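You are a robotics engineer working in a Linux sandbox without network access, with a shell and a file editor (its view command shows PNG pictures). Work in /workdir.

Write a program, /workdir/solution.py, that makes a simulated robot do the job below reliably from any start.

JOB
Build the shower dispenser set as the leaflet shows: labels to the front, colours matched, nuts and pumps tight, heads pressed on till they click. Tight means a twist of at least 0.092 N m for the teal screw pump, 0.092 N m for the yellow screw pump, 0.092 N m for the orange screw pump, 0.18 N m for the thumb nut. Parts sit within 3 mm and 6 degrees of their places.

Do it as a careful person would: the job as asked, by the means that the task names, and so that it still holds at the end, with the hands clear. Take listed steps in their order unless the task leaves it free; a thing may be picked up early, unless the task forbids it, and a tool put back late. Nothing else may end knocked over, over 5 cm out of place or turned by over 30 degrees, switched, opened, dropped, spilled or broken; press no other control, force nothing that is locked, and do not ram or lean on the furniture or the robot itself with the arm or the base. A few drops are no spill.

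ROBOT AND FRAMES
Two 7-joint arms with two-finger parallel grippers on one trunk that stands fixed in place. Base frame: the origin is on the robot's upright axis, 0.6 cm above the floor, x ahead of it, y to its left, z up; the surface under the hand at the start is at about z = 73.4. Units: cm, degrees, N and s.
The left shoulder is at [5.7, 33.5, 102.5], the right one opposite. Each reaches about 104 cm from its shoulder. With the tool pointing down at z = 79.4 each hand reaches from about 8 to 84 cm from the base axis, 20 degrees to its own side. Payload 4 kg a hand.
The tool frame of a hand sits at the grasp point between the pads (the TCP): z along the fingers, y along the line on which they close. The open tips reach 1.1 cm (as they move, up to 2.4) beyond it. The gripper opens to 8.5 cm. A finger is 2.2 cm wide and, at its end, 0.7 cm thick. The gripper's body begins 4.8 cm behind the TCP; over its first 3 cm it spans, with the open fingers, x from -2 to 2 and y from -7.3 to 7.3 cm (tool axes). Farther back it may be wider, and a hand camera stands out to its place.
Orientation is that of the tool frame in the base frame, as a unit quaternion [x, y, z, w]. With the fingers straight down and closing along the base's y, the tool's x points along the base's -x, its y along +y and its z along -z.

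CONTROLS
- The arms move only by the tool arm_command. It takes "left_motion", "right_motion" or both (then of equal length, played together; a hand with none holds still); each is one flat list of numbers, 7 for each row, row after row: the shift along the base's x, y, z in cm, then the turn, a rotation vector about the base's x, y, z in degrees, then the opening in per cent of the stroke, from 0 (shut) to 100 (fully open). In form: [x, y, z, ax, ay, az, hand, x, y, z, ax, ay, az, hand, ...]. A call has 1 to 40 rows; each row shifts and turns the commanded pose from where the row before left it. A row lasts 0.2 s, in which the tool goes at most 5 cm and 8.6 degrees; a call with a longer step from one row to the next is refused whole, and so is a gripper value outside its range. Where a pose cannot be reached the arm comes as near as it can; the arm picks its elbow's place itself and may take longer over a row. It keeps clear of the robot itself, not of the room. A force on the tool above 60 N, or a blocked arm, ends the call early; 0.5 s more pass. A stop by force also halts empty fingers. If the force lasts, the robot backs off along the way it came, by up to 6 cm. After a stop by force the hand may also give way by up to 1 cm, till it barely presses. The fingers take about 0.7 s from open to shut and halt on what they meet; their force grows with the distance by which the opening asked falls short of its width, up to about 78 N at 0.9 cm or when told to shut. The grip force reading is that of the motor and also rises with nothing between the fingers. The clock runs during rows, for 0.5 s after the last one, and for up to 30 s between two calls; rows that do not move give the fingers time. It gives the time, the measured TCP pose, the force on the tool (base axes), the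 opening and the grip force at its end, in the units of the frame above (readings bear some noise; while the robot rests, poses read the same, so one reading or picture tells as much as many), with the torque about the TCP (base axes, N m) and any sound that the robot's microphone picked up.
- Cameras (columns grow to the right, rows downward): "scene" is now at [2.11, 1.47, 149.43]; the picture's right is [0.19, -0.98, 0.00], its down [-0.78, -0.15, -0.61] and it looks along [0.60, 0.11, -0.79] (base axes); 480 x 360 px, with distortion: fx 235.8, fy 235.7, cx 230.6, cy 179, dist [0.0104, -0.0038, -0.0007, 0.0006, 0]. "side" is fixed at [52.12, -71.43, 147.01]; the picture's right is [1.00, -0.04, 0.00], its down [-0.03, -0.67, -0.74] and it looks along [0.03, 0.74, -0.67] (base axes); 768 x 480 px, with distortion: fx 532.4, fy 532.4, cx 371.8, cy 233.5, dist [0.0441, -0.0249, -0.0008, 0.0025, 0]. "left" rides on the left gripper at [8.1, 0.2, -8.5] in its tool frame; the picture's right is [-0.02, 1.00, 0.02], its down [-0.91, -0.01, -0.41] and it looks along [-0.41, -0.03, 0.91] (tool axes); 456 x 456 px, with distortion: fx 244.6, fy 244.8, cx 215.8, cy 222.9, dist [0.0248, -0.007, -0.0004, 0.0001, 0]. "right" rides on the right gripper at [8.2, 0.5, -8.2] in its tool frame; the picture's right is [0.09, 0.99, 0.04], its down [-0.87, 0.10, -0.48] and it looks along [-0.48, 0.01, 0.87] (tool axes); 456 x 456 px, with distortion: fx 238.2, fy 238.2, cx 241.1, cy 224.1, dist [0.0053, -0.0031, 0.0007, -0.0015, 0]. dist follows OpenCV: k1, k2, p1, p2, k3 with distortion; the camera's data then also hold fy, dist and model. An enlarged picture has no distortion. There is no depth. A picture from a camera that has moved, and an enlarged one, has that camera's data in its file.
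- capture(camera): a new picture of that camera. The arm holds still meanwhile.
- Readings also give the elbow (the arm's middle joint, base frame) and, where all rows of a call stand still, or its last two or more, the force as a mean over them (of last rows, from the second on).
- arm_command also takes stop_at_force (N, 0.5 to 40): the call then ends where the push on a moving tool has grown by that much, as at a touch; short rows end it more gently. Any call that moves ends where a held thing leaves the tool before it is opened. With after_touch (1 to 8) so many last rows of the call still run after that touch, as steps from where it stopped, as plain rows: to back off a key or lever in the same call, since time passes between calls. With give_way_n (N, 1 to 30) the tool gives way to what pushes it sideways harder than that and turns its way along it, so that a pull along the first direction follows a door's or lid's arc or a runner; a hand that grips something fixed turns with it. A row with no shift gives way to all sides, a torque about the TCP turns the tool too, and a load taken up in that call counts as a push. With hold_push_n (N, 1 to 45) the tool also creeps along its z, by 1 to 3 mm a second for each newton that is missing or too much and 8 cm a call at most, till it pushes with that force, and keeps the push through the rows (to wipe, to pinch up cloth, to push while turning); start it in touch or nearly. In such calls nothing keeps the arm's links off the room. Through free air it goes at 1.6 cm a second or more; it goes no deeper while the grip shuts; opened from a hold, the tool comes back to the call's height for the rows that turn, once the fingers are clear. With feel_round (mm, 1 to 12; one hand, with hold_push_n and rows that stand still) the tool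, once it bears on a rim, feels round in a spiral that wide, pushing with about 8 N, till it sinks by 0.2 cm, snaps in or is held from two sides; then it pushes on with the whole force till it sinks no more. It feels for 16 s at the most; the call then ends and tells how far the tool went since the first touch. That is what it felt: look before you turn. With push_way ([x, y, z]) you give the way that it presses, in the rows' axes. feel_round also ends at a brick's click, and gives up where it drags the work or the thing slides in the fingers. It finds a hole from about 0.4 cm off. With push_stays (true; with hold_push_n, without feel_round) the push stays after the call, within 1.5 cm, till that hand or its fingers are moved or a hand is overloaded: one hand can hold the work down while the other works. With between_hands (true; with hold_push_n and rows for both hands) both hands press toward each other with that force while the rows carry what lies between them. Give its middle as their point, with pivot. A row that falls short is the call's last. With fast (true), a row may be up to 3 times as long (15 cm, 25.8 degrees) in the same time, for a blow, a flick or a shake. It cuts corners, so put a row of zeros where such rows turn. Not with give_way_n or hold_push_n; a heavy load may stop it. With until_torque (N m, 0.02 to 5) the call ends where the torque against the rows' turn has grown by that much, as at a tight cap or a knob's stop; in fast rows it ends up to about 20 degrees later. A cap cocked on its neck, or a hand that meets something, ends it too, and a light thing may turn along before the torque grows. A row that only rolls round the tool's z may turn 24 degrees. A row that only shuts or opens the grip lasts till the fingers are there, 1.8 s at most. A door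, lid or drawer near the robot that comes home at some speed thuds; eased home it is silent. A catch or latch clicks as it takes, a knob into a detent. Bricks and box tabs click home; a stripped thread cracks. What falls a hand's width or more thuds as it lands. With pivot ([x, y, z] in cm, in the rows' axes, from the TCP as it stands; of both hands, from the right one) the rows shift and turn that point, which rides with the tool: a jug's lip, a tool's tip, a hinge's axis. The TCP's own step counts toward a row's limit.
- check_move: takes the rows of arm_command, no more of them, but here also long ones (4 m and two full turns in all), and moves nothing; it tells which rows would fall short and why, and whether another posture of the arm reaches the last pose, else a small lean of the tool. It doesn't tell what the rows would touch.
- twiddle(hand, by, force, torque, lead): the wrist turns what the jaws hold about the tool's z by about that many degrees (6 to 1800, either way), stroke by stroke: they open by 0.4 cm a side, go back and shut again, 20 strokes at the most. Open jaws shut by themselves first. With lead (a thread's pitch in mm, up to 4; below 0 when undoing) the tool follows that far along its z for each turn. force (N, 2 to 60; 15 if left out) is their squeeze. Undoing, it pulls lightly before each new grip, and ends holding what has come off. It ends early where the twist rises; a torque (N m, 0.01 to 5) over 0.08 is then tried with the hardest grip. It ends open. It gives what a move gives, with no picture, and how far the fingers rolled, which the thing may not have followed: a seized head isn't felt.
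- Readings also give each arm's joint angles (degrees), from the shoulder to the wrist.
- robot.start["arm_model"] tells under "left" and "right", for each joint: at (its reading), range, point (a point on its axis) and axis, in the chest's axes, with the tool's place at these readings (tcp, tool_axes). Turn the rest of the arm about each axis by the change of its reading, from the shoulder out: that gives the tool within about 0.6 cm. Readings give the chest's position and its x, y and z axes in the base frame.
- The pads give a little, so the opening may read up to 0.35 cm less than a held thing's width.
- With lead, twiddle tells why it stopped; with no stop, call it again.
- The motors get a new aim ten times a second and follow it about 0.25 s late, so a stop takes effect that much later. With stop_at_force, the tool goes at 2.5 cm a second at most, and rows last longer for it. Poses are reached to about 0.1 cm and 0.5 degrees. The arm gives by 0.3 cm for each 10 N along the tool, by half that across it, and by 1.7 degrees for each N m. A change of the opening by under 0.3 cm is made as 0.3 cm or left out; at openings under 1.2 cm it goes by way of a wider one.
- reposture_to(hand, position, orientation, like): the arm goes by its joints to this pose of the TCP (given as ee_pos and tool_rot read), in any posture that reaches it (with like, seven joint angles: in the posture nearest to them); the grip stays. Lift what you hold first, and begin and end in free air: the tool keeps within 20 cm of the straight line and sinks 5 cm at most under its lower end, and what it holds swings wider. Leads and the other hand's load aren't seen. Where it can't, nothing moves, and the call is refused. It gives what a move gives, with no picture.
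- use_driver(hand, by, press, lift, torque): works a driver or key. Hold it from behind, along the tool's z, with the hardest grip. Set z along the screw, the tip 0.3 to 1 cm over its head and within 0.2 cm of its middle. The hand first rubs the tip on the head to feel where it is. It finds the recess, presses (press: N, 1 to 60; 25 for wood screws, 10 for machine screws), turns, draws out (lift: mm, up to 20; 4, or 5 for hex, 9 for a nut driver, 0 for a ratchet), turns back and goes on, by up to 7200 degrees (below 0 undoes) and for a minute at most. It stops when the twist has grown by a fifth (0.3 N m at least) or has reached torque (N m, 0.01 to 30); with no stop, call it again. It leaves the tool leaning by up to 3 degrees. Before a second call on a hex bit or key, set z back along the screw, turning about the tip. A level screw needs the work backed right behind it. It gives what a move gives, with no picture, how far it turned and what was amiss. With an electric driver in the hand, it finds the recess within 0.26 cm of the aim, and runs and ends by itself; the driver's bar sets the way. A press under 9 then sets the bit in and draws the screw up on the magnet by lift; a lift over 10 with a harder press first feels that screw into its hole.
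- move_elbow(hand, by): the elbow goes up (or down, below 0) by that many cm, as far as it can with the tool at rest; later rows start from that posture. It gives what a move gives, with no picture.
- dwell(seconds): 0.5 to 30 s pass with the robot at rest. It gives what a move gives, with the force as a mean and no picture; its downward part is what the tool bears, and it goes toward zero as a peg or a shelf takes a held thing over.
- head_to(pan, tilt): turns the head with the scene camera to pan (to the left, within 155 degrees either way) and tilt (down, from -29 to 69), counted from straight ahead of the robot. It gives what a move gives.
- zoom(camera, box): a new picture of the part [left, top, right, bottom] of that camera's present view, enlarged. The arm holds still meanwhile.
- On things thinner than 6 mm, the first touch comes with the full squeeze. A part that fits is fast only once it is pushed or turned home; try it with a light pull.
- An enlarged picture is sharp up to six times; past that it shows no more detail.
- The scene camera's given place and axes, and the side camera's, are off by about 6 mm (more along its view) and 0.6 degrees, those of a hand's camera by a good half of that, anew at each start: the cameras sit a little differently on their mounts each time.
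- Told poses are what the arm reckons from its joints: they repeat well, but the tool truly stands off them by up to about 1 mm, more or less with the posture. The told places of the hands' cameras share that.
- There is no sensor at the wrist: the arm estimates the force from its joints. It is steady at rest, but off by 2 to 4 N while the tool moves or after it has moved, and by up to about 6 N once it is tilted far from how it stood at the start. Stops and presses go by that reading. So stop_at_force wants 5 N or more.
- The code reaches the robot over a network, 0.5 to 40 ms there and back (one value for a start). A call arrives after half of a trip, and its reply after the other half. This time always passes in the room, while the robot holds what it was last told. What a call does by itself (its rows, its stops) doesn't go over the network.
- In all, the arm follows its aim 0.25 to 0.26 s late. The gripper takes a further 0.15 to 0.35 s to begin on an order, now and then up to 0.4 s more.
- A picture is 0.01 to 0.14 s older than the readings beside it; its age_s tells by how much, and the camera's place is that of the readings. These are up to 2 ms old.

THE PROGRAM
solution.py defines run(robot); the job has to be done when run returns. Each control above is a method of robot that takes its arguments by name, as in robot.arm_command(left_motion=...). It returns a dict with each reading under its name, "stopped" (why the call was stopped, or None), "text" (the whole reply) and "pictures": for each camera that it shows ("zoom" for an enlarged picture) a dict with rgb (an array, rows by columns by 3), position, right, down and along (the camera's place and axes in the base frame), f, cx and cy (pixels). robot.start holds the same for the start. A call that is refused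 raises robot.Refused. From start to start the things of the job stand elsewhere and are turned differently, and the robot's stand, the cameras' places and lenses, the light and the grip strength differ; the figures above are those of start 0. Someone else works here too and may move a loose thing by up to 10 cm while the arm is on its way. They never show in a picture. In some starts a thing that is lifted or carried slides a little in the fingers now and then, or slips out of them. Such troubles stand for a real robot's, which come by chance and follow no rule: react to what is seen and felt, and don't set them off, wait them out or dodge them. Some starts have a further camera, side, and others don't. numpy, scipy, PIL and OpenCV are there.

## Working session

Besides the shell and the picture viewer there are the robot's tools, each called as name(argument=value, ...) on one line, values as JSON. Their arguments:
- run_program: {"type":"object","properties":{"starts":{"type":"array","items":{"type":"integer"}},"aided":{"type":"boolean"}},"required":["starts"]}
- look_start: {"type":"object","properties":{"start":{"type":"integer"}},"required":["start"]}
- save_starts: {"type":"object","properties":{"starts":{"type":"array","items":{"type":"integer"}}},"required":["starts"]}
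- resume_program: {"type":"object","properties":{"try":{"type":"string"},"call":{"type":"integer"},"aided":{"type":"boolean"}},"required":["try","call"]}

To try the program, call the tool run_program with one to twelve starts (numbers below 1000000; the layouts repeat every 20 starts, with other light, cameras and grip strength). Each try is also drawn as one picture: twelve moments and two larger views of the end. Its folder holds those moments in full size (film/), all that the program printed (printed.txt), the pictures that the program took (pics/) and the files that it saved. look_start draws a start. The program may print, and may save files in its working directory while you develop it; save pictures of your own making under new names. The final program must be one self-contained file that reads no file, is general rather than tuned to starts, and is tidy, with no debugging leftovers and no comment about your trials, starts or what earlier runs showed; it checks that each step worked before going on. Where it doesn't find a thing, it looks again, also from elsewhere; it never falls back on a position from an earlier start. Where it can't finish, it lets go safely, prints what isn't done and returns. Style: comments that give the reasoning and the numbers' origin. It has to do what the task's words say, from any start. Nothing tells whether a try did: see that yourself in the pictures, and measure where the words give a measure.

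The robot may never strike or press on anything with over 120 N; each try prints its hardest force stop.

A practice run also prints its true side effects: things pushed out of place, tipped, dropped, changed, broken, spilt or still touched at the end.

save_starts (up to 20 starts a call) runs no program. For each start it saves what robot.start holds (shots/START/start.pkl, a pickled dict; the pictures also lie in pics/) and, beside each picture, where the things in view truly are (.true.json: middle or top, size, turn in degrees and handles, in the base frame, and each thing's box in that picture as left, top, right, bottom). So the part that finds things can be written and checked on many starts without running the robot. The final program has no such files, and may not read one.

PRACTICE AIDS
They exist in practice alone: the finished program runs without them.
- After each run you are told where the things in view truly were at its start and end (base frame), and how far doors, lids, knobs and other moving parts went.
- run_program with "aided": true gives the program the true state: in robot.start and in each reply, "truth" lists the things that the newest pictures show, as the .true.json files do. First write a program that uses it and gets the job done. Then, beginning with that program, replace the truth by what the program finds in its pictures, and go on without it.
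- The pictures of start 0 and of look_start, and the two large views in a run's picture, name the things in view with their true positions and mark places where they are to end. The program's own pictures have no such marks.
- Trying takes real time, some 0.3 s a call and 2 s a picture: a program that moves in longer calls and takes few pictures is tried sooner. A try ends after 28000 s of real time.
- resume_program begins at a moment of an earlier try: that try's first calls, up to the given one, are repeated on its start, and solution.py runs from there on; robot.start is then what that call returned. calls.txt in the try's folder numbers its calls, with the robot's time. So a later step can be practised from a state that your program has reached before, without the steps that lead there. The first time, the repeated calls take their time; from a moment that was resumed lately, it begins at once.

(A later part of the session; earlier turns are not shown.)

```bash
cd /workdir && wc -l src/*.py dev/*.py && cat src/a_core.py src/b_arm.py
```

```text
   131 src/a_core.py
   289 src/b_arm.py
   353 src/c_edges.py
   220 src/d_shapes.py
   106 src/e_find.py
   319 src/f_plan.py
   359 src/g_look.py
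   312 src/h_job.py
     9 dev/aid.py
    50 dev/ba.py
    27 dev/base0.py
    19 dev/cap1.py
    49 dev/cap2.py
    22 dev/cap3.py
     8 dev/common.py
    90 dev/dims.py
   115 dev/log.py
     2 dev/x1.py
    15 dev/x2.py
    33 dev/x3.py
    34 dev/x4.py
  2562 total
import copy
import dataclasses
import functools
import itertools

import cv2
import numpy as np
from scipy import ndimage
from scipy.spatial.transform import Rotation

UP = np.array([0.0, 0.0, 1.0])
FINGERS_DOWN = np.diag([-1.0, 1.0, -1.0])


class Setback(Exception):
    """A step did not work out; it may be tried again."""


class Slip(Setback):
    """What the hand carried has fallen, from this place."""

    def __init__(self, message, place):
        super().__init__(message)
        self.place = place


# ---------------------------------------------------------------- geometry

def wrap(angle, period=360.0):
    return (angle + period / 2) % period - period / 2


def norm(v):
    return np.linalg.norm(v, axis=-1)


def unit(v):
    return v / np.maximum(norm(v), 1e-9)[..., None]


def bearing(v):
    return np.degrees(np.arctan2(v[..., 1], v[..., 0]))


def heading(angle):
    return np.array([np.cos(np.radians(angle)), np.sin(np.radians(angle)), 0.0])


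def turn(vector):
    """Matrix of a rotation vector in degrees."""
    return cv2.Rodrigues(np.radians(np.asarray(vector, float)))[0]


def turn_of(matrix):
    return Rotation.from_matrix(matrix).as_rotvec(degrees=True)


def lean_of(axis):
    """The level rotation vector that takes the upright into this direction."""
    about = np.cross(UP, axis)
    return unit(about) * np.degrees(np.arctan2(norm(about), axis[2]))


class Pose:
    """A place and a rotation, or an array of such. a @ b chains two of them; a(points) maps points."""

    def __init__(self, p=(0, 0, 0), R=None):
        self.p = np.array(p, float)
        self.R = np.eye(3) if R is None else np.array(R, float)

    def __matmul__(self, other):
        return Pose((self.R @ other.p[..., None])[..., 0] + self.p, self.R @ other.R)

    def __getitem__(self, index):
        return Pose(self.p[index], self.R[index])

    def __call__(self, points):
        return np.asarray(points, float) @ self.R.T + self.p

    def inv(self):
        return Pose(-self.R.T @ self.p, self.R.T)

    def moved(self, shift):
        return Pose(self.p + shift, self.R)

    def raised(self, by):
        return self.moved(np.multiply.outer(by, UP))

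    def at_height(self, z):
        return self.raised(z - self.p[2])

    def turned(self, vector, about=None):
        about = self.p if about is None else about
        return Pose(about + turn(vector) @ (self.p - about), turn(vector) @ self.R)

    @property
    def yaw(self):
        return bearing(self.R[:, 0])

    @property
    def tilt(self):
        return np.degrees(np.arccos(np.clip(self.R[..., 2, 2], -1, 1)))


def stacked(poses):
    return Pose([pose.p for pose in poses], [pose.R for pose in poses])


def step_between(a, b):
    """The shift and the turn that lead from one pose to another."""
    return np.r_[b.p - a.p, turn_of(b.R @ a.R.T)]


def angle_between(a, b, period):
    """How far two poses of a thing are turned apart, if it looks the same every `period` degrees (0: it is round)."""
    off = a.inv() @ b
    return max(off.tilt, abs(wrap(off.yaw, period)) if period else 0)


def upright(p, yaw=0.0):
    return Pose(p, turn(yaw * UP))


def tool_pose(p, yaw, lean=(0, 0, 0)):
    """Fingers down, the camera trailing behind the heading `yaw`, then leant over."""
    return Pose(p, turn(lean) @ turn(yaw * UP) @ FINGERS_DOWN)


def yaw_and_lean(pose):
    lean = lean_of(-pose.R[:, 2])
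    return bearing(-(turn(-lean) @ pose.R)[:, 0]), lean


# ---------------------------------------------------------------- arms

STROKE = 8.5
ROW_CM, ROW_DEG, ROLL_DEG = 4.8, 8.3, 22.0      # just under the limits of a row


def tip_reach(width):
    """How far the finger tips stand beyond the TCP at this opening.

    Each finger rides on a 5.75 cm link; this gives the stated 1.1 cm open and 2.4 cm shut.
    """
    return np.sqrt(5.75 ** 2 - (width / 2 - 0.57) ** 2) - 3.3


class Link:
    """Passes calls to the robot and keeps its newest readings."""

    def __init__(self, robot):
        self.robot = robot
        self.now = dict(robot.start)

    def call(self, name, **arguments):
        try:
            reply = getattr(self.robot, name)(**arguments)
        except self.robot.Refused as refusal:
            raise Setback(f"{name} was refused: {refusal}") from None
        self.now.update(reply)
        return reply


class Arm:
    """One arm with its gripper and camera."""

    def __init__(self, link, side):
        self.link, self.side = link, side
        self.sign = 1 if side == "left" else -1
        model = link.now["arm_model"][side]
        joints = np.array(model["point"])
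        self.shoulder = joints[1] + link.now["chest position"]
        self.upper, self.lower = norm(joints[3] - joints[1]), norm(joints[5] - joints[3])
        self.hand_length = norm(np.array(model["tcp"]) - joints[5])
        self.opening = STROKE
        self.lens = link.now["pictures"][side]
        self.told_mount = self.pose.inv() @ told_pose(self.lens)
        self.correction = Pose()
        self.rest = tool_pose([44, 62 * self.sign, 104], 180)      # where it hides nothing from the head's camera
        self.load = None        # the body in the fingers, in the tool frame
        self.source = None      # the pose from which it was taken

    def reading(self, name):
        return np.array(self.link.now[f"{self.side}_{name}"], float)

    @property
    def pose(self):
        return Pose(self.reading("ee_pos"), Rotation.from_quat(self.reading("tool_rot")).as_matrix())

    @property
    def width(self):
        return float(self.reading("grip_width"))

    @property
    def twist(self):
        return self.reading("moment")[2]

    @property
    def mount(self):
        return self.told_mount @ self.correction

    def correct_camera(self, change, views):
        """Shift and turn the camera in the tool frame, also in views that it has already taken."""
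        self.correction = self.told_mount.inv() @ change @ self.mount
        for view in views:
            view.pose = view.tool @ self.mount

    def wrist(self, pose):
        """The wrist joint as seen from the shoulder."""
        return pose.p - self.hand_length * pose.R[..., 2] - self.shoulder

    def slack(self, pose):
        """Centimetres by which the pose lies inside the arm's reach."""
        wrist = self.wrist(pose)
        # A nearly straight elbow tracks badly, and so does a wrist close over the shoulder.
        return np.min([self.upper + self.lower - 1.0 - norm(wrist), norm(wrist[..., :2]) - 16.0, norm(wrist) - 26.0], 0)

    def drawn_in(self, pose):
        """The nearest pose at this height that is in reach."""
        inward = -heading(bearing(self.wrist(pose))) * np.sign(norm(self.wrist(pose)[:2]) - 40)
        return next((pose.moved(by * inward) for by in range(40) if self.slack(pose.moved(by * inward)) > 0), pose)

    def forearm(self, pose):
        """The forearm's direction, with the elbow on top."""
        wrist = self.wrist(pose)
        along, span = unit(wrist), norm(wrist)[..., None]
        cosine = np.clip((span ** 2 + self.lower ** 2 - self.upper ** 2) / (2 * span * self.lower), -1, 1)
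        return cosine * along - np.sqrt(1 - cosine ** 2) * unit(UP - along[..., 2:] * along)

    def roll(self, pose):
        """Where the last joint would stand in its range (0 to 360).

        Its two stops meet where the camera points back along the forearm.
        """
        return bearing(-(self.forearm(pose)[..., None] * pose.R).sum(-2)) % 360

    @property
    def roll_now(self):
        return 180 - self.sign * self.reading("joint angles")[6]

    @property
    def wound_up(self):
        """Whether the posture has drifted far from the one with the elbow on top, on which all plans count."""
        angles, pose = self.reading("joint angles"), self.pose
        elbow = self.shoulder + self.wrist(pose) - self.lower * self.forearm(pose)
        return abs(angles[[0, 2, 4]]).max() > 100 or norm(self.reading("elbow") - elbow) > 18

    def unwind(self, height):
        """Rise to this height, and take the plain posture in front of the shoulder."""
        self.send(self.rows_through([self.drawn_in(self.pose.at_height(height))]))
        plain = tool_pose([45, 25 * self.sign, height], 180)
        self.link.call("reposture_to", hand=self.side, position=plain.p.tolist(),
                       orientation=Rotation.from_matrix(plain.R).as_quat().tolist(), like=[10, 20, 0, 80, 0, 80, 0])

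    def can_reach(self, pose, margin=25.0):
        forearm, fingers = self.forearm(pose), pose.R[..., 2]
        ahead = (forearm * fingers).sum(-1)
        drooping = (np.cross(unit(np.cross(UP, self.wrist(pose))), forearm) * fingers).sum(-1)
        # The wrist bends by 112 degrees at most, and flips over where it is nearly straight or bent upward.
        return ((self.slack(pose) >= 0) & (-0.37 < ahead) & (ahead < 0.975) & (drooping > -0.2 * np.sqrt(abs(1 - ahead ** 2)))
                & (abs(self.roll(pose) - 180) < 180 - margin))

    def legs(self, poses, step=ROW_CM):
        """Straight legs through the poses, cut into rows; each turns the way that the wrist's stops allow."""
        here, roll = self.pose, self.roll_now
        for there in poses:
            (yaw, lean), (end_yaw, end_lean) = yaw_and_lean(here), yaw_and_lean(there)

            def leg(spin):
                count = int(max(norm(there.p - here.p) / step, (abs(spin) + norm(end_lean - lean)) / ROW_DEG)) + 1
                return [tool_pose(here.p + t * (there.p - here.p), yaw + t * spin, lean + t * (end_lean - lean))
                        for t in np.linspace(0, 1, count + 1)]

            short = leg(wrap(end_yaw - yaw))
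            rolled = wrap(np.diff(self.roll(stacked(short)))).sum()
            extra = 360 * round((self.roll(there) - roll - rolled) / 360) if abs(rolled) > 12 else 0
            yield leg(wrap(end_yaw - yaw) + extra) if extra else short
            here, roll = there, roll + rolled + extra

    def rows_through(self, poses, step=ROW_CM):
        rows = []
        for leg in self.legs(poses, step):
            # The arm follows a quarter second late: a still row keeps it from cutting the corner.
            rows += [np.zeros(6)] + [step_between(a, b) for a, b in zip(leg, leg[1:])]
        return rows[1:]

    def send(self, rows, **options):
        """Play rows of shift and turn; returns the last reply."""
        percent = float(np.clip(100 * self.opening / STROKE, 0, 100))
        for first in range(0, len(rows), 40):
            flat = [float(x) for row in rows[first:first + 40] for x in (*row, percent)]
            reply = self.link.call("arm_command", **{f"{self.side}_motion": flat}, **options)
            if self.load is not None and (self.width < 0.08 or "left the tool" in (reply["stopped"] or "")):
                self.load = None
                raise Slip("it slipped out of the fingers", self.pose.p)
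            if reply["stopped"]:
                break
        return reply

    def move(self, *poses, step=ROW_CM):
        """Go through the poses in free air."""
        for way in (poses, poses[-1:]):
            # The arm overshoots by up to 0.3 cm, and a picture taken at once would still show that.
            reply = self.send(self.rows_through(way, step) + [np.zeros(6)] * 2)
            if reply["stopped"]:
                raise Setback(f"the {self.side} arm was stopped: {reply['stopped']}")
            miss = step_between(self.pose, poses[-1])
            if norm(miss[:3]) < 0.5 and norm(miss[3:]) < 2:
                return
            if norm(miss[:3]) > 4:
                break
        raise Setback(f"the {self.side} arm fell short of its aim")

    def feel_to(self, pose, step=0.3, force=7.0):
        """Go slowly to the pose, but stop at a touch. Returns whether the way was free."""
        step = max(step, norm(pose.p - self.pose.p) / 39)
        return not self.send(self.rows_through([pose], step), stop_at_force=force)["stopped"]

    def settle(self, pose, within=0.04, tries=4):
        """Nudge the tool onto the pose: the joints stick, and a move ends about 0.1 cm off."""
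        for _ in range(tries):
            miss = step_between(self.pose, pose)
            if norm(miss[:2]) < within and abs(miss[2]) < 2 * within and norm(miss[3:]) < 10 * within:
                return
            self.send([miss * 0.8])

    def swivel(self, axis, angle, rise=0.0, pace=ROLL_DEG, **options):
        """Turn about the upright line through a point, rising meanwhile. Returns the angle turned."""
        start = self.pose
        yaw, lean = yaw_and_lean(start)
        count = int(abs(angle) / (pace if norm(lean) < 1 else ROW_DEG)) + 1
        path = [start.turned(t * angle * UP, axis).raised(t * rise) for t in np.linspace(0, 1, count + 1)]
        self.send([step_between(a, b) for a, b in zip(path, path[1:])], **options)
        return angle / 2 + wrap(yaw_and_lean(self.pose)[0] - yaw - angle / 2)

    def grip(self, width):
        self.opening = float(np.clip(width, 0, STROKE))
        return self.send([np.zeros(6)])

    def photo(self, points=None):
        """A picture of the hand camera, enlarged so that these points fill it."""
        size = np.array(self.lens["rgb"].shape[1::-1]) - 1.0
        low, high = np.zeros(2), size
        if points is not None:
            seen = (self.pose @ self.mount).inv()(points)
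            pixels = seen[:, :2] / np.maximum(seen[:, 2:], 1.0) * self.lens["f"] + [self.lens["cx"], self.lens["cy"]]
            low, high = np.clip(pixels.min(0), 0, size), np.clip(pixels.max(0), 0, size)
        half = size / 2 * np.clip(((high - low) / size).max(), 1 / 6, 0.98)     # sharp up to six times
        picture = enlarge(self.link, self.side, np.clip((low + high) / 2, half, size - half), half)
        told = told_pose(picture)
        return View(picture, told @ self.correction, told @ self.told_mount.inv(), self.width)


# ---------------------------------------------------------------- pictures

def told_pose(picture):
    axes = np.array([picture["right"], picture["down"], picture["along"]]).T
    return Pose(picture["position"], Rotation.from_matrix(axes).as_matrix())


def enlarge(link, camera, middle, half):
    """Enlarged pictures have no distortion, so even a whole view is taken as one."""
    box = [float(x) for x in (*(middle - half), *(middle + half))]
    return link.call("zoom", camera=camera, box=box)["pictures"]["zoom"]


class View:
    """A picture with its camera and, for a hand camera, the tool's pose and opening."""

    def __init__(self, picture, pose, tool=None, width=None):
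        self.rgb, self.f = picture["rgb"], picture["f"]
        self.centre = np.array([picture["cx"], picture["cy"]])
        self.pose, self.tool, self.width = pose, tool, width
        self.screens = []       # bodies that may hide what is looked for
        self.edges = Edges(self.rgb)
        self.paints = None

    def behind(self, screens):
        view = copy.copy(self)
        view.screens = screens
        return view

    def from_tool(self):
        """The same picture with the tool frame as its world."""
        view = self.behind([body.at(self.tool.inv() @ body.pose) for body in self.screens])
        view.pose, view.tool = self.tool.inv() @ self.pose, Pose()
        return view

    def project(self, points):
        seen = (points - self.pose.p) @ self.pose.R
        return seen[..., :2] / np.maximum(seen[..., 2:], 0.5) * self.f + self.centre

    def on_level(self, pixels, z):
        """Where the rays through these pixels meet the height z."""
        flat = (np.asarray(pixels, float) - self.centre) / self.f
        rays = np.concatenate([flat, np.ones_like(flat[..., :1])], -1) @ self.pose.R.T
        return self.pose.p + rays * ((z - self.pose.p[2]) / np.minimum(rays[..., 2:], -0.05))

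    def shows(self, points, swell=0.05):
        """Which points lie in the picture and behind no screen."""
        pixels = self.project(points)
        shown = ((pixels > 3) & (pixels < np.array(self.rgb.shape[1::-1]) - 4)).all(-1)
        for screen in self.screens:
            shown[shown] = ~screen.hides(points[shown], self.pose.p, swell)
        return shown


def mosaic(views):
    """Join enlarged pictures taken from one place into one."""
    f = min(view.f for view in views)
    corners = np.vstack([(np.array([[0, 0], view.rgb.shape[1::-1]]) - view.centre) * f / view.f for view in views])
    centre, size = -corners.min(0), tuple(np.ptp(corners, axis=0).astype(int))
    total = 0
    for view in views:
        rows, columns = (np.minimum(np.arange(n), np.arange(n)[::-1]) + 1e-4 for n in view.rgb.shape[:2])
        weighted = np.dstack([view.rgb, np.ones(view.rgb.shape[:2])]) * np.outer(rows, columns)[..., None]
        warp = np.column_stack([np.eye(2) * f / view.f, centre - view.centre * f / view.f])
        total = total + cv2.warpAffine(weighted, warp, size, borderMode=cv2.BORDER_REPLICATE)
    rgb = np.round(total[..., :3] / total[..., 3:]).astype(np.uint8)
    return View({"rgb": rgb, "f": f, "cx": centre[0], "cy": centre[1]}, views[0].pose)
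```

```bash
cd /workdir && cat src/f_plan.py
```

```text
# ---------------------------------------------------------------- the parts and the bench

@dataclasses.dataclass
class Hold:
    """A way to grip a part, from any side round the line on which the fingers close."""
    point: tuple            # between the pads
    yaws: tuple             # of the tool; at 0 the fingers close along the part's y. None: they close along its z
    width: float
    depth: float = 0.6      # how far the finger tips go past the point, coming from the part's top
    cost: float = 0.0


@dataclasses.dataclass(eq=False)
class Kind:
    """How a kind of thing lies about, and is taken and put in; lengths are in its own frame."""
    shape: Shape
    period: float           # degrees after which its outline is the same again; 0 if it is round
    lies: tuple = ()        # rotation vectors: the ways in which it can rest, other than upright
    perch: float = 0.0      # how high over the table its lowest point is, as it is laid out
    holds: tuple = ()
    makeshifts: tuple = ()  # further holds, only good for moving it about the table
    entry: float = 0.0      # how far it travels down after it first meets its seat
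    lift: float = 2.0       # how far it has to go straight up when it is taken
    drop: float = 0.0       # how far above its seat it is let go
    lead: float = 0.0       # of its thread, which begins `drop` above the seat
    tight: float = 0.0      # the twist that the job asks for, N m


ENDWISE, ANY_WAY = (0, 180), range(0, 360, 15)
# A flat part that lies on its face is raised on end, a little past upright, and tips onto its feet from there.
FLIPS = ((0, 80, 0), (0, -80, 0), (0, 180, 0))

STAND = Kind(stand_shape(), 360)
RACK = Kind(rack_shape(), 180)
LEAFLET = Kind(leaflet_shape(), 360)
CARTON = Kind(carton_shape(), 360, ((0, 90, 0), (0, -90, 0), (-90, 0, 0)))
# No finger fits between the dish and the pockets, so the dish is held by its front wall.
DISH = Kind(dish_shape(), 180, FLIPS, entry=0.4,
            holds=(*(Hold((0, y, 0.95), ENDWISE, 0.29, 0.43) for y in (-1.985, 1.985)),
                   *(Hold((x, 0, 0.7), ENDWISE, 4.24, 0.5, 2) for x in (-7, 7))))
# The grid ends nearly flush in the dish, whose walls guide it over the last few millimetres.
GRID = Kind(grid_shape(), 180, FLIPS, entry=1.0, drop=0.5,
            holds=tuple(Hold((x, 0, 1.05), ENDWISE, 3.44, 0.33, abs(x) / 2) for x in (0, -6.7, 6.7)))
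FLASK = Kind(flask_shape(), 90, ((90, 0, 0),), entry=2.6, lift=3.0,
             holds=(Hold((0, 0, 7.3), (0, 90, 180, 270), 4.4, 1.3), Hold((0, 0, 10.0), ANY_WAY, 2.33, 0.85, 1.5)),
             makeshifts=(Hold((0, 0, 3.5), (0, 90, 180, 270), 4.4, cost=2),))
# The bar is held where the finger tips can pass between two flasks.
BAR = Kind(bar_shape(), 180, perch=1.4, entry=1.9,
           holds=tuple(Hold((x, 0, 0.25), ENDWISE, 3.84, 0.5) for x in (-PITCH / 2, PITCH / 2)),
           makeshifts=tuple(Hold((x, 0, 0.25), ENDWISE, 3.84, 0.5, 2) for x in (-9, 0, 9)))
NUT = Kind(nut_shape(), 0, ((90, 0, 0),), entry=1.05, drop=0.6, lead=0.1, tight=0.18,
           holds=(Hold((0, 0, 0.7), ANY_WAY, 2.38, 0.5),), makeshifts=(Hold((0, 0, 0.58), None, 1.16, cost=1),))
PUMP = Kind(pump_shape(), 0, ((82, 0, 0),), RACK_TOP - TUBE, entry=TUBE + 1.3, lift=TUBE + 1.0, drop=0.75, lead=0.3,
            tight=0.092, holds=(Hold((0, 0, 0.9), ANY_WAY, 2.86, 0.65),),
            makeshifts=(Hold((0, 0, -2), ANY_WAY, 0.44, cost=3), Hold((0, 0, -6), ANY_WAY, 0.44, cost=5)))
# A head on its side rests on the tip of its spout, which then dips by 13 degrees; it is righted gripped from back to tip.
HEAD = Kind(head_shape(), 360, (*(turn_of(turn((13, 0, 0)) @ turn((0, y, 0))) for y in (90, -90)), (0, 180, 0)), entry=0.9,
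            holds=(Hold((0, 0, 1.0), (90, 270, 70, 110, 250, 290), 2.1, 0.75),),
            makeshifts=(Hold((0, -1.08, 1.3), (13, -13, 167, 193), 4.3, 1.05, 1), Hold((0, 0, 0.92), None, 1.83, cost=1),
                        Hold((0, -2.6, 1.37), None, 0.49, cost=2), Hold((0, -2.6, 1.37), (90, 270), 0.66, cost=2)))

FINGER_ROOM = 2.0       # cm by which the fingers are opened wider than what they are to take
HEADROOM = 17.5         # cm over the table: the finished set, the tallest loose thing, is about 15 cm high


@dataclasses.dataclass(eq=False)
class Thing:
    name: str
    kind: Kind
    paint: str
    body: Body = None       # None while it is in a hand or lost
    turned: float = 0.0     # degrees by which it has been screwed on


@dataclasses.dataclass
class Grasp:
    arm: Arm
    tool: Pose
    width: float
    cost: float = 0.0
    goal: Pose = None


def upset(pose):
    """0 for a thing that stands upright, 1 on its side, 2 on its head."""
    return int(np.searchsorted([25, 135], pose.tilt))


def pinch_pose(point, yaw, lean, depth, width):
    """The tool pose that has the point between the pads and the lowest finger corner `depth` under it.

    The tool leans about its closing line; a pad's corners have a radius of 0.5 cm, 0.6 cm off its middle.
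    """
    axes = tool_pose(point, yaw, -lean * heading(yaw + 90))
    fingers, sine, cosine = axes.R[:, 2], abs(np.sin(np.radians(lean))), np.cos(np.radians(lean))
    if cosine < 0.49:       # from the side or from below: only a fallen thing is taken so
        return axes.moved((0.7 - tip_reach(width)) * fingers)
    beyond = (depth - 0.6 * sine - 0.5 * (1 - cosine)) / cosine
    return axes.moved((beyond - tip_reach(width)) * fingers + 0.6 * fingers * [1, 1, 0])


def lowest_tip(tool, width):
    across, closing, along = np.moveaxis(abs(tool.R[..., 2, :]), -1, 0)
    return tool.p[..., 2] - (tip_reach(width) - 0.5) * along - 0.6 * across - 0.5 - (width / 2 + 0.7) * closing


@functools.cache
def holds_of(kind, size, makeshifts):
    """All ways to grip a part: tool poses in its frame, widths and costs."""
    ways = [(Pose(size * np.array(hold.point), turn((0 if hold.yaws else 90, 0, 0)))
             @ pinch_pose((0, 0, 0), yaw, lean, size * hold.depth, size * hold.width), size * hold.width, hold.cost)
            for hold in kind.holds + kind.makeshifts * makeshifts for yaw in hold.yaws or ENDWISE
            for lean in np.arange(-180, 180, 7.5)]
    tools, widths, costs = zip(*ways)
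    return stacked(tools), np.array(widths), np.array(costs)


def strain(arm, tools, rise):
    """A cost that grows as the tool leans or comes near the arm's limits, here or `rise` higher; infinite beyond them."""
    lean, askew = 180 - tools.tilt, abs(tools.R[..., 2, 1])
    slack = np.minimum(arm.slack(tools), arm.slack(tools.raised(rise)))
    cost = (0.5 * (lean > 1) + lean / 20 + 8 * askew + np.maximum(0, 3 - slack) / 6
            + np.maximum(0, abs(arm.roll(tools) - 180) - 110) / 40)
    return np.where(arm.can_reach(tools) & arm.can_reach(tools.raised(rise)) & (lean < 63) & (askew < 0.6), cost, np.inf)


class Bench:
    """Where everything is believed to be, and what that leaves free for the arms."""

    def __init__(self, arms, things):
        self.arms, self.things = arms, things
        self.table = 74.0       # its height: about as stated, till the stand has been measured
        self.top = None         # an outline within which there surely is table
        self.stand = None       # with the solids of all that has been built into it

    def bodies(self, but=None):
        known = [self.stand, *(thing.body for thing in self.things)]
        return [body for body in known if body is not None and body is not but]

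    def room(self, points, but=None):
        """The distance from each point to the nearest thing."""
        return np.min([body.distance(points) for body in self.bodies(but)], 0)

    def feet(self, area, perch, step, but=None):
        """Places in the area on which something may rest: at this height over the table or, if None, on any level face."""
        spots = lattice(*(np.arange(low, high, step) for low, high in area), [self.table + (perch or 0)])
        places = [spots]
        for body in self.bodies(but) if perch is None else ():
            local = body.local(spots)[:, :2]
            for low, high in body.shape.boxes * bool(body.pose.tilt < 5):
                face = spots[((low[:2] < local) & (local < high[:2])).all(1)] * [1, 1, 0] + body(high)[2] * UP
                places.append(face[body.distance(face + 0.5 * UP) > 0.3])
        return np.vstack(places)

    def in_sight(self, points, eye, but):
        return ~np.any([body.hides(points, eye, 0.3) for body in self.bodies(but)], 0)

    def clearance(self, tools, width, load=None, but=None):
        """For each tool pose, the least gap (5 cm at most) of the hand and its load to the things around."""
        balls = hand_balls(round(width, 1))
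        if load is not None:
            edges = load.shape.samples[::8]
            balls = np.vstack([balls, np.column_stack([load(edges[:, :3]), abs(edges[:, 9])])])
        centres = np.array([tool(balls[:, :3]) for tool in tools])
        radii = np.broadcast_to(balls[:, 3], centres.shape[:2])
        # Only the finger tips and the load may come near the table.
        gaps = np.where(radii > 0.8, centres[..., 2] - radii - self.table, 5.0)
        for body in self.bodies(but):
            corners = body.corners
            near = np.maximum(corners.min(0) - centres, centres - corners.max(0)).max(2) < radii + 5
            if near.any():
                gaps[near] = np.minimum(gaps[near], body.distance(centres[near]) - radii[near])
        return np.minimum(gaps.min(1), 5.0)

    def inside_top(self, points):
        """How far inside the known part of the table each point lies."""
        return np.array([cv2.pointPolygonTest(self.top, point[:2].tolist(), True) for point in points])

    def cruising(self, arm, pose, height=HEADROOM):
        """The pose raised till the fingers and their load are at least this high over the table."""
        hang = 2.6 if arm.load is None else max(2.6, pose.p[2] - pose(arm.load.corners)[:, 2].min())
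        return arm.drawn_in(pose.at_height(max(pose.p[2], self.table + height + hang)))

    def ways(self, arm, end):
        """Lists of poses that take the arm up, across and down to the end pose; low and straight ways come first."""
        # A load is carried no higher than it has to be: a fall from low down does no harm.
        heights = [4.5, 9.0, 14.3] * (arm.load is not None) + [HEADROOM + extra for extra in (0, 5, 10, 16)]
        detours = [(0, np.zeros(3)), *((share, by * heading(angle)) for share, by in ((0.5, 9), (1, 10), (0.5, 18))
                                       for angle in range(0, 360, 45))]
        for height, (share, aside) in sorted(itertools.product(heights, detours), key=lambda o: o[0] + 0.4 * norm(o[1][1])):
            way = [self.cruising(arm, arm.pose, height), self.cruising(arm, end, height), end]
            if share:
                across = list(arm.legs(way))[1]
                way.insert(1, across[int(share * (len(across) - 1))].moved(aside))
            yield [b for a, b in zip([arm.pose] + way, way) if norm(step_between(a, b)) > 0.01] or [end]

    def route(self, arm, end):
        """The first way to the end pose that keeps 2 cm from everything, or else the one that comes nearest to that."""
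        best = (-np.inf, None)
        for way in self.ways(arm, end):
            path = stacked([pose for leg in arm.legs(way, 2.0) for pose in leg])
            room = arm.slack(path).min() + 0.6
            if arm.load is not None:
                inside = self.inside_top(path.p)
                room = min(room, inside.min() + 2 - min(0, inside[0], inside[-1]))
            if room < best[0]:
                continue
            gaps = self.clearance(path, arm.width, arm.load)
            # Near its ends, a way can't have much more room than they have.
            near_ends = [gaps[k] - 0.1 - 0.25 * abs(gaps[k]) + norm(path.p - path.p[k]) / 8 for k in (0, -1)]
            room = min(room, (gaps - np.minimum(2.0, np.min(near_ends, 0))).min())
            if room > 0:
                return way
            if gaps.min() > min(0.5, gaps[0] - 0.1, gaps[-1] - 0.1):
                best = max(best, (room, way), key=lambda option: option[0])
        if best[1] is None:
            raise Setback(f"the {arm.side} arm has no free way")
        return best[1]

    def off_floor(self, tools, widths, body):
        """The tool poses, raised where the finger tips would scrape what the body lies on. The bar's rest is open."""
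        floor = self.table if body.shape is BAR.shape else max(self.table, body.foot)
        return tools.raised(np.maximum(0, floor + 0.12 - lowest_tip(tools, widths)))

    def cramping(self, tool, width, rise, but):
        """A cost for lack of room round a grasp and on the way up from it; infinite if there is none."""
        gaps = self.clearance([tool.raised(by) for by in (0, 1.3, 1.3 + rise / 2, 1.3 + rise)], width, but=but)
        # At the grasp itself the tips are always close over whatever the part rests on.
        return np.inf if gaps.min() < 0.02 else max(0, 1.5 - gaps[1:].min())

    def plan(self, part, pose, goals, seated):
        """The easiest grasp with which one arm can take the part from the pose to one of the goals, or None."""
        kind, body = part.kind, part.body
        entry, drop = (kind.entry, kind.drop) if seated else (2.0, 0.0)
        holds, widths, costs = holds_of(kind, body.size, not seated)
        tools = self.off_floor(pose @ holds, widths, body.at(pose))
        taking = costs + np.array([strain(arm, tools, kind.lift + 1) for arm in self.arms])
        usable = np.isfinite(taking).any(0)
        tools, widths, taking = tools[usable], widths[usable], taking[:, usable]
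        ends = stacked(goals)[None] @ (pose.inv() @ tools)[:, None]
        totals = taking[..., None] + np.array([strain(arm, ends, entry + 1.5) for arm in self.arms])

        @functools.cache
        def cramping_to_take(k):
            balls = hand_balls(round(widths[k], 1))
            gaps = body.at(pose).distance(tools[k](balls[:, :3])) - balls[:, 3]
            if gaps[balls[:, 3] > 0.8].min() < 0.1:     # the part itself is in the hand's way
                return np.inf
            return 2 * self.cramping(tools[k], widths[k] + FINGER_ROOM, 7, body)

        best = Grasp(None, None, 0, np.inf)
        for a, k, g in zip(*np.unravel_index(np.argsort(totals, None, "stable")[:3000], totals.shape)):
            if totals[a, k, g] >= best.cost - 0.1:
                break
            cost = totals[a, k, g] + cramping_to_take(k)
            if cost < best.cost - 0.1:
                cost += self.cramping(ends[k, g].raised(drop), widths[k] + 0.3, entry, body)
                if cost < best.cost:
                    best = Grasp(self.arms[a], tools[k], widths[k], cost, goals[g])
        return best if best.arm else None

    def free_places(self, part, level):
        """Poses, upset to this level, in which the part could be set down: at a few roomy spots within easy reach."""
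        spots = lattice(range(100), range(-60, 80), [self.table + 0.5])
        room = np.minimum(self.inside_top(spots) + 1, self.room(spots, part.body))

        def room_at(points):
            return sample(room.reshape(100, -1), points[:, 1::-1] + [60, 0]).min()

        above = Pose(spots + 20 * UP, np.broadcast_to(FINGERS_DOWN, (len(spots), 3, 3)))
        merit = np.minimum(room, 7) + np.clip(np.min([arm.slack(above) for arm in self.arms], 0), -20, 6) / 3
        merit[room < 2.5] = -np.inf
        lies = [lie for lie in map(turn, ((0, 0, 0), *part.kind.lies)) if upset(Pose(R=lie)) == level]
        places = []
        for _ in range(8):
            spot = spots[merit.argmax()]
            merit[norm(spots - spot) < 8] = -np.inf
            for lie, yaw in itertools.product(lies, range(0, 360, 30)):
                body = part.body.at(Pose(R=turn(yaw * UP) @ lie))
                body = body.at(body.pose.moved(spot - body.corners.mean(0))).put_on(self.table)
                if room_at(body(body.shape.samples[:, :3])) > 1.5:
                    places.append(body.pose)
        return places

    def plan_move(self, part, goals, seated):
        """The next move toward one of the goals: straight there or, if that is hard, to a free place first."""
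        best = self.plan(part, part.body.pose, goals, seated)
        level = upset(part.body.pose)
        # A pump cannot stand on the table.
        if (best is None or best.cost > 5 + 6 * level) and (part.kind is not PUMP or level):
            for place in self.free_places(part, level):
                first = self.plan(part, part.body.pose, [place], False)
                if first and (best is None or first.cost + 3 < best.cost):
                    second = self.plan(part, place, goals, seated)
                    first.cost += 3 + (second.cost if second else np.inf)
                    if first.cost < (best.cost if best else np.inf):
                        best = first
        if best is None:
            raise Setback("neither arm can take it there")
        return best

    def plan_screwing(self, part, at_hand):
        """The grasp at the start of a stroke round the part's axis, and the stroke's angle."""
        body, hold = part.body, part.kind.holds[0]
        axis, width, options = body(hold.point), body.size * hold.width, []
        for lean, arm in itertools.product((0, -4, -8, -12, -17, -23), self.arms):
            behind = bearing(axis - arm.shoulder)
            tools = [pinch_pose(axis, behind + roll, lean, body.size * hold.depth, width) for roll in range(310, 49, -10)]
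            good = (self.clearance(tools, width + 1.0, but=body) > 0.1) & arm.can_reach(stacked(tools).raised(2))
            for is_good, run in itertools.groupby(zip(good, tools), key=lambda pair: pair[0]):
                run = [tool for _, tool in run]
                if is_good and len(run) > 4:
                    cost = bool(lean) + abs(lean) / 10 + 30 / len(run) + 0.5 * (arm is not at_hand)
                    options.append((Grasp(arm, run[0], width, cost + max(0, 1 - arm.slack(run[0]))), 10 * (len(run) - 1)))
        if not options:
            raise Setback("neither arm has room to turn it")
        return min(options, key=lambda option: option[0].cost)
```

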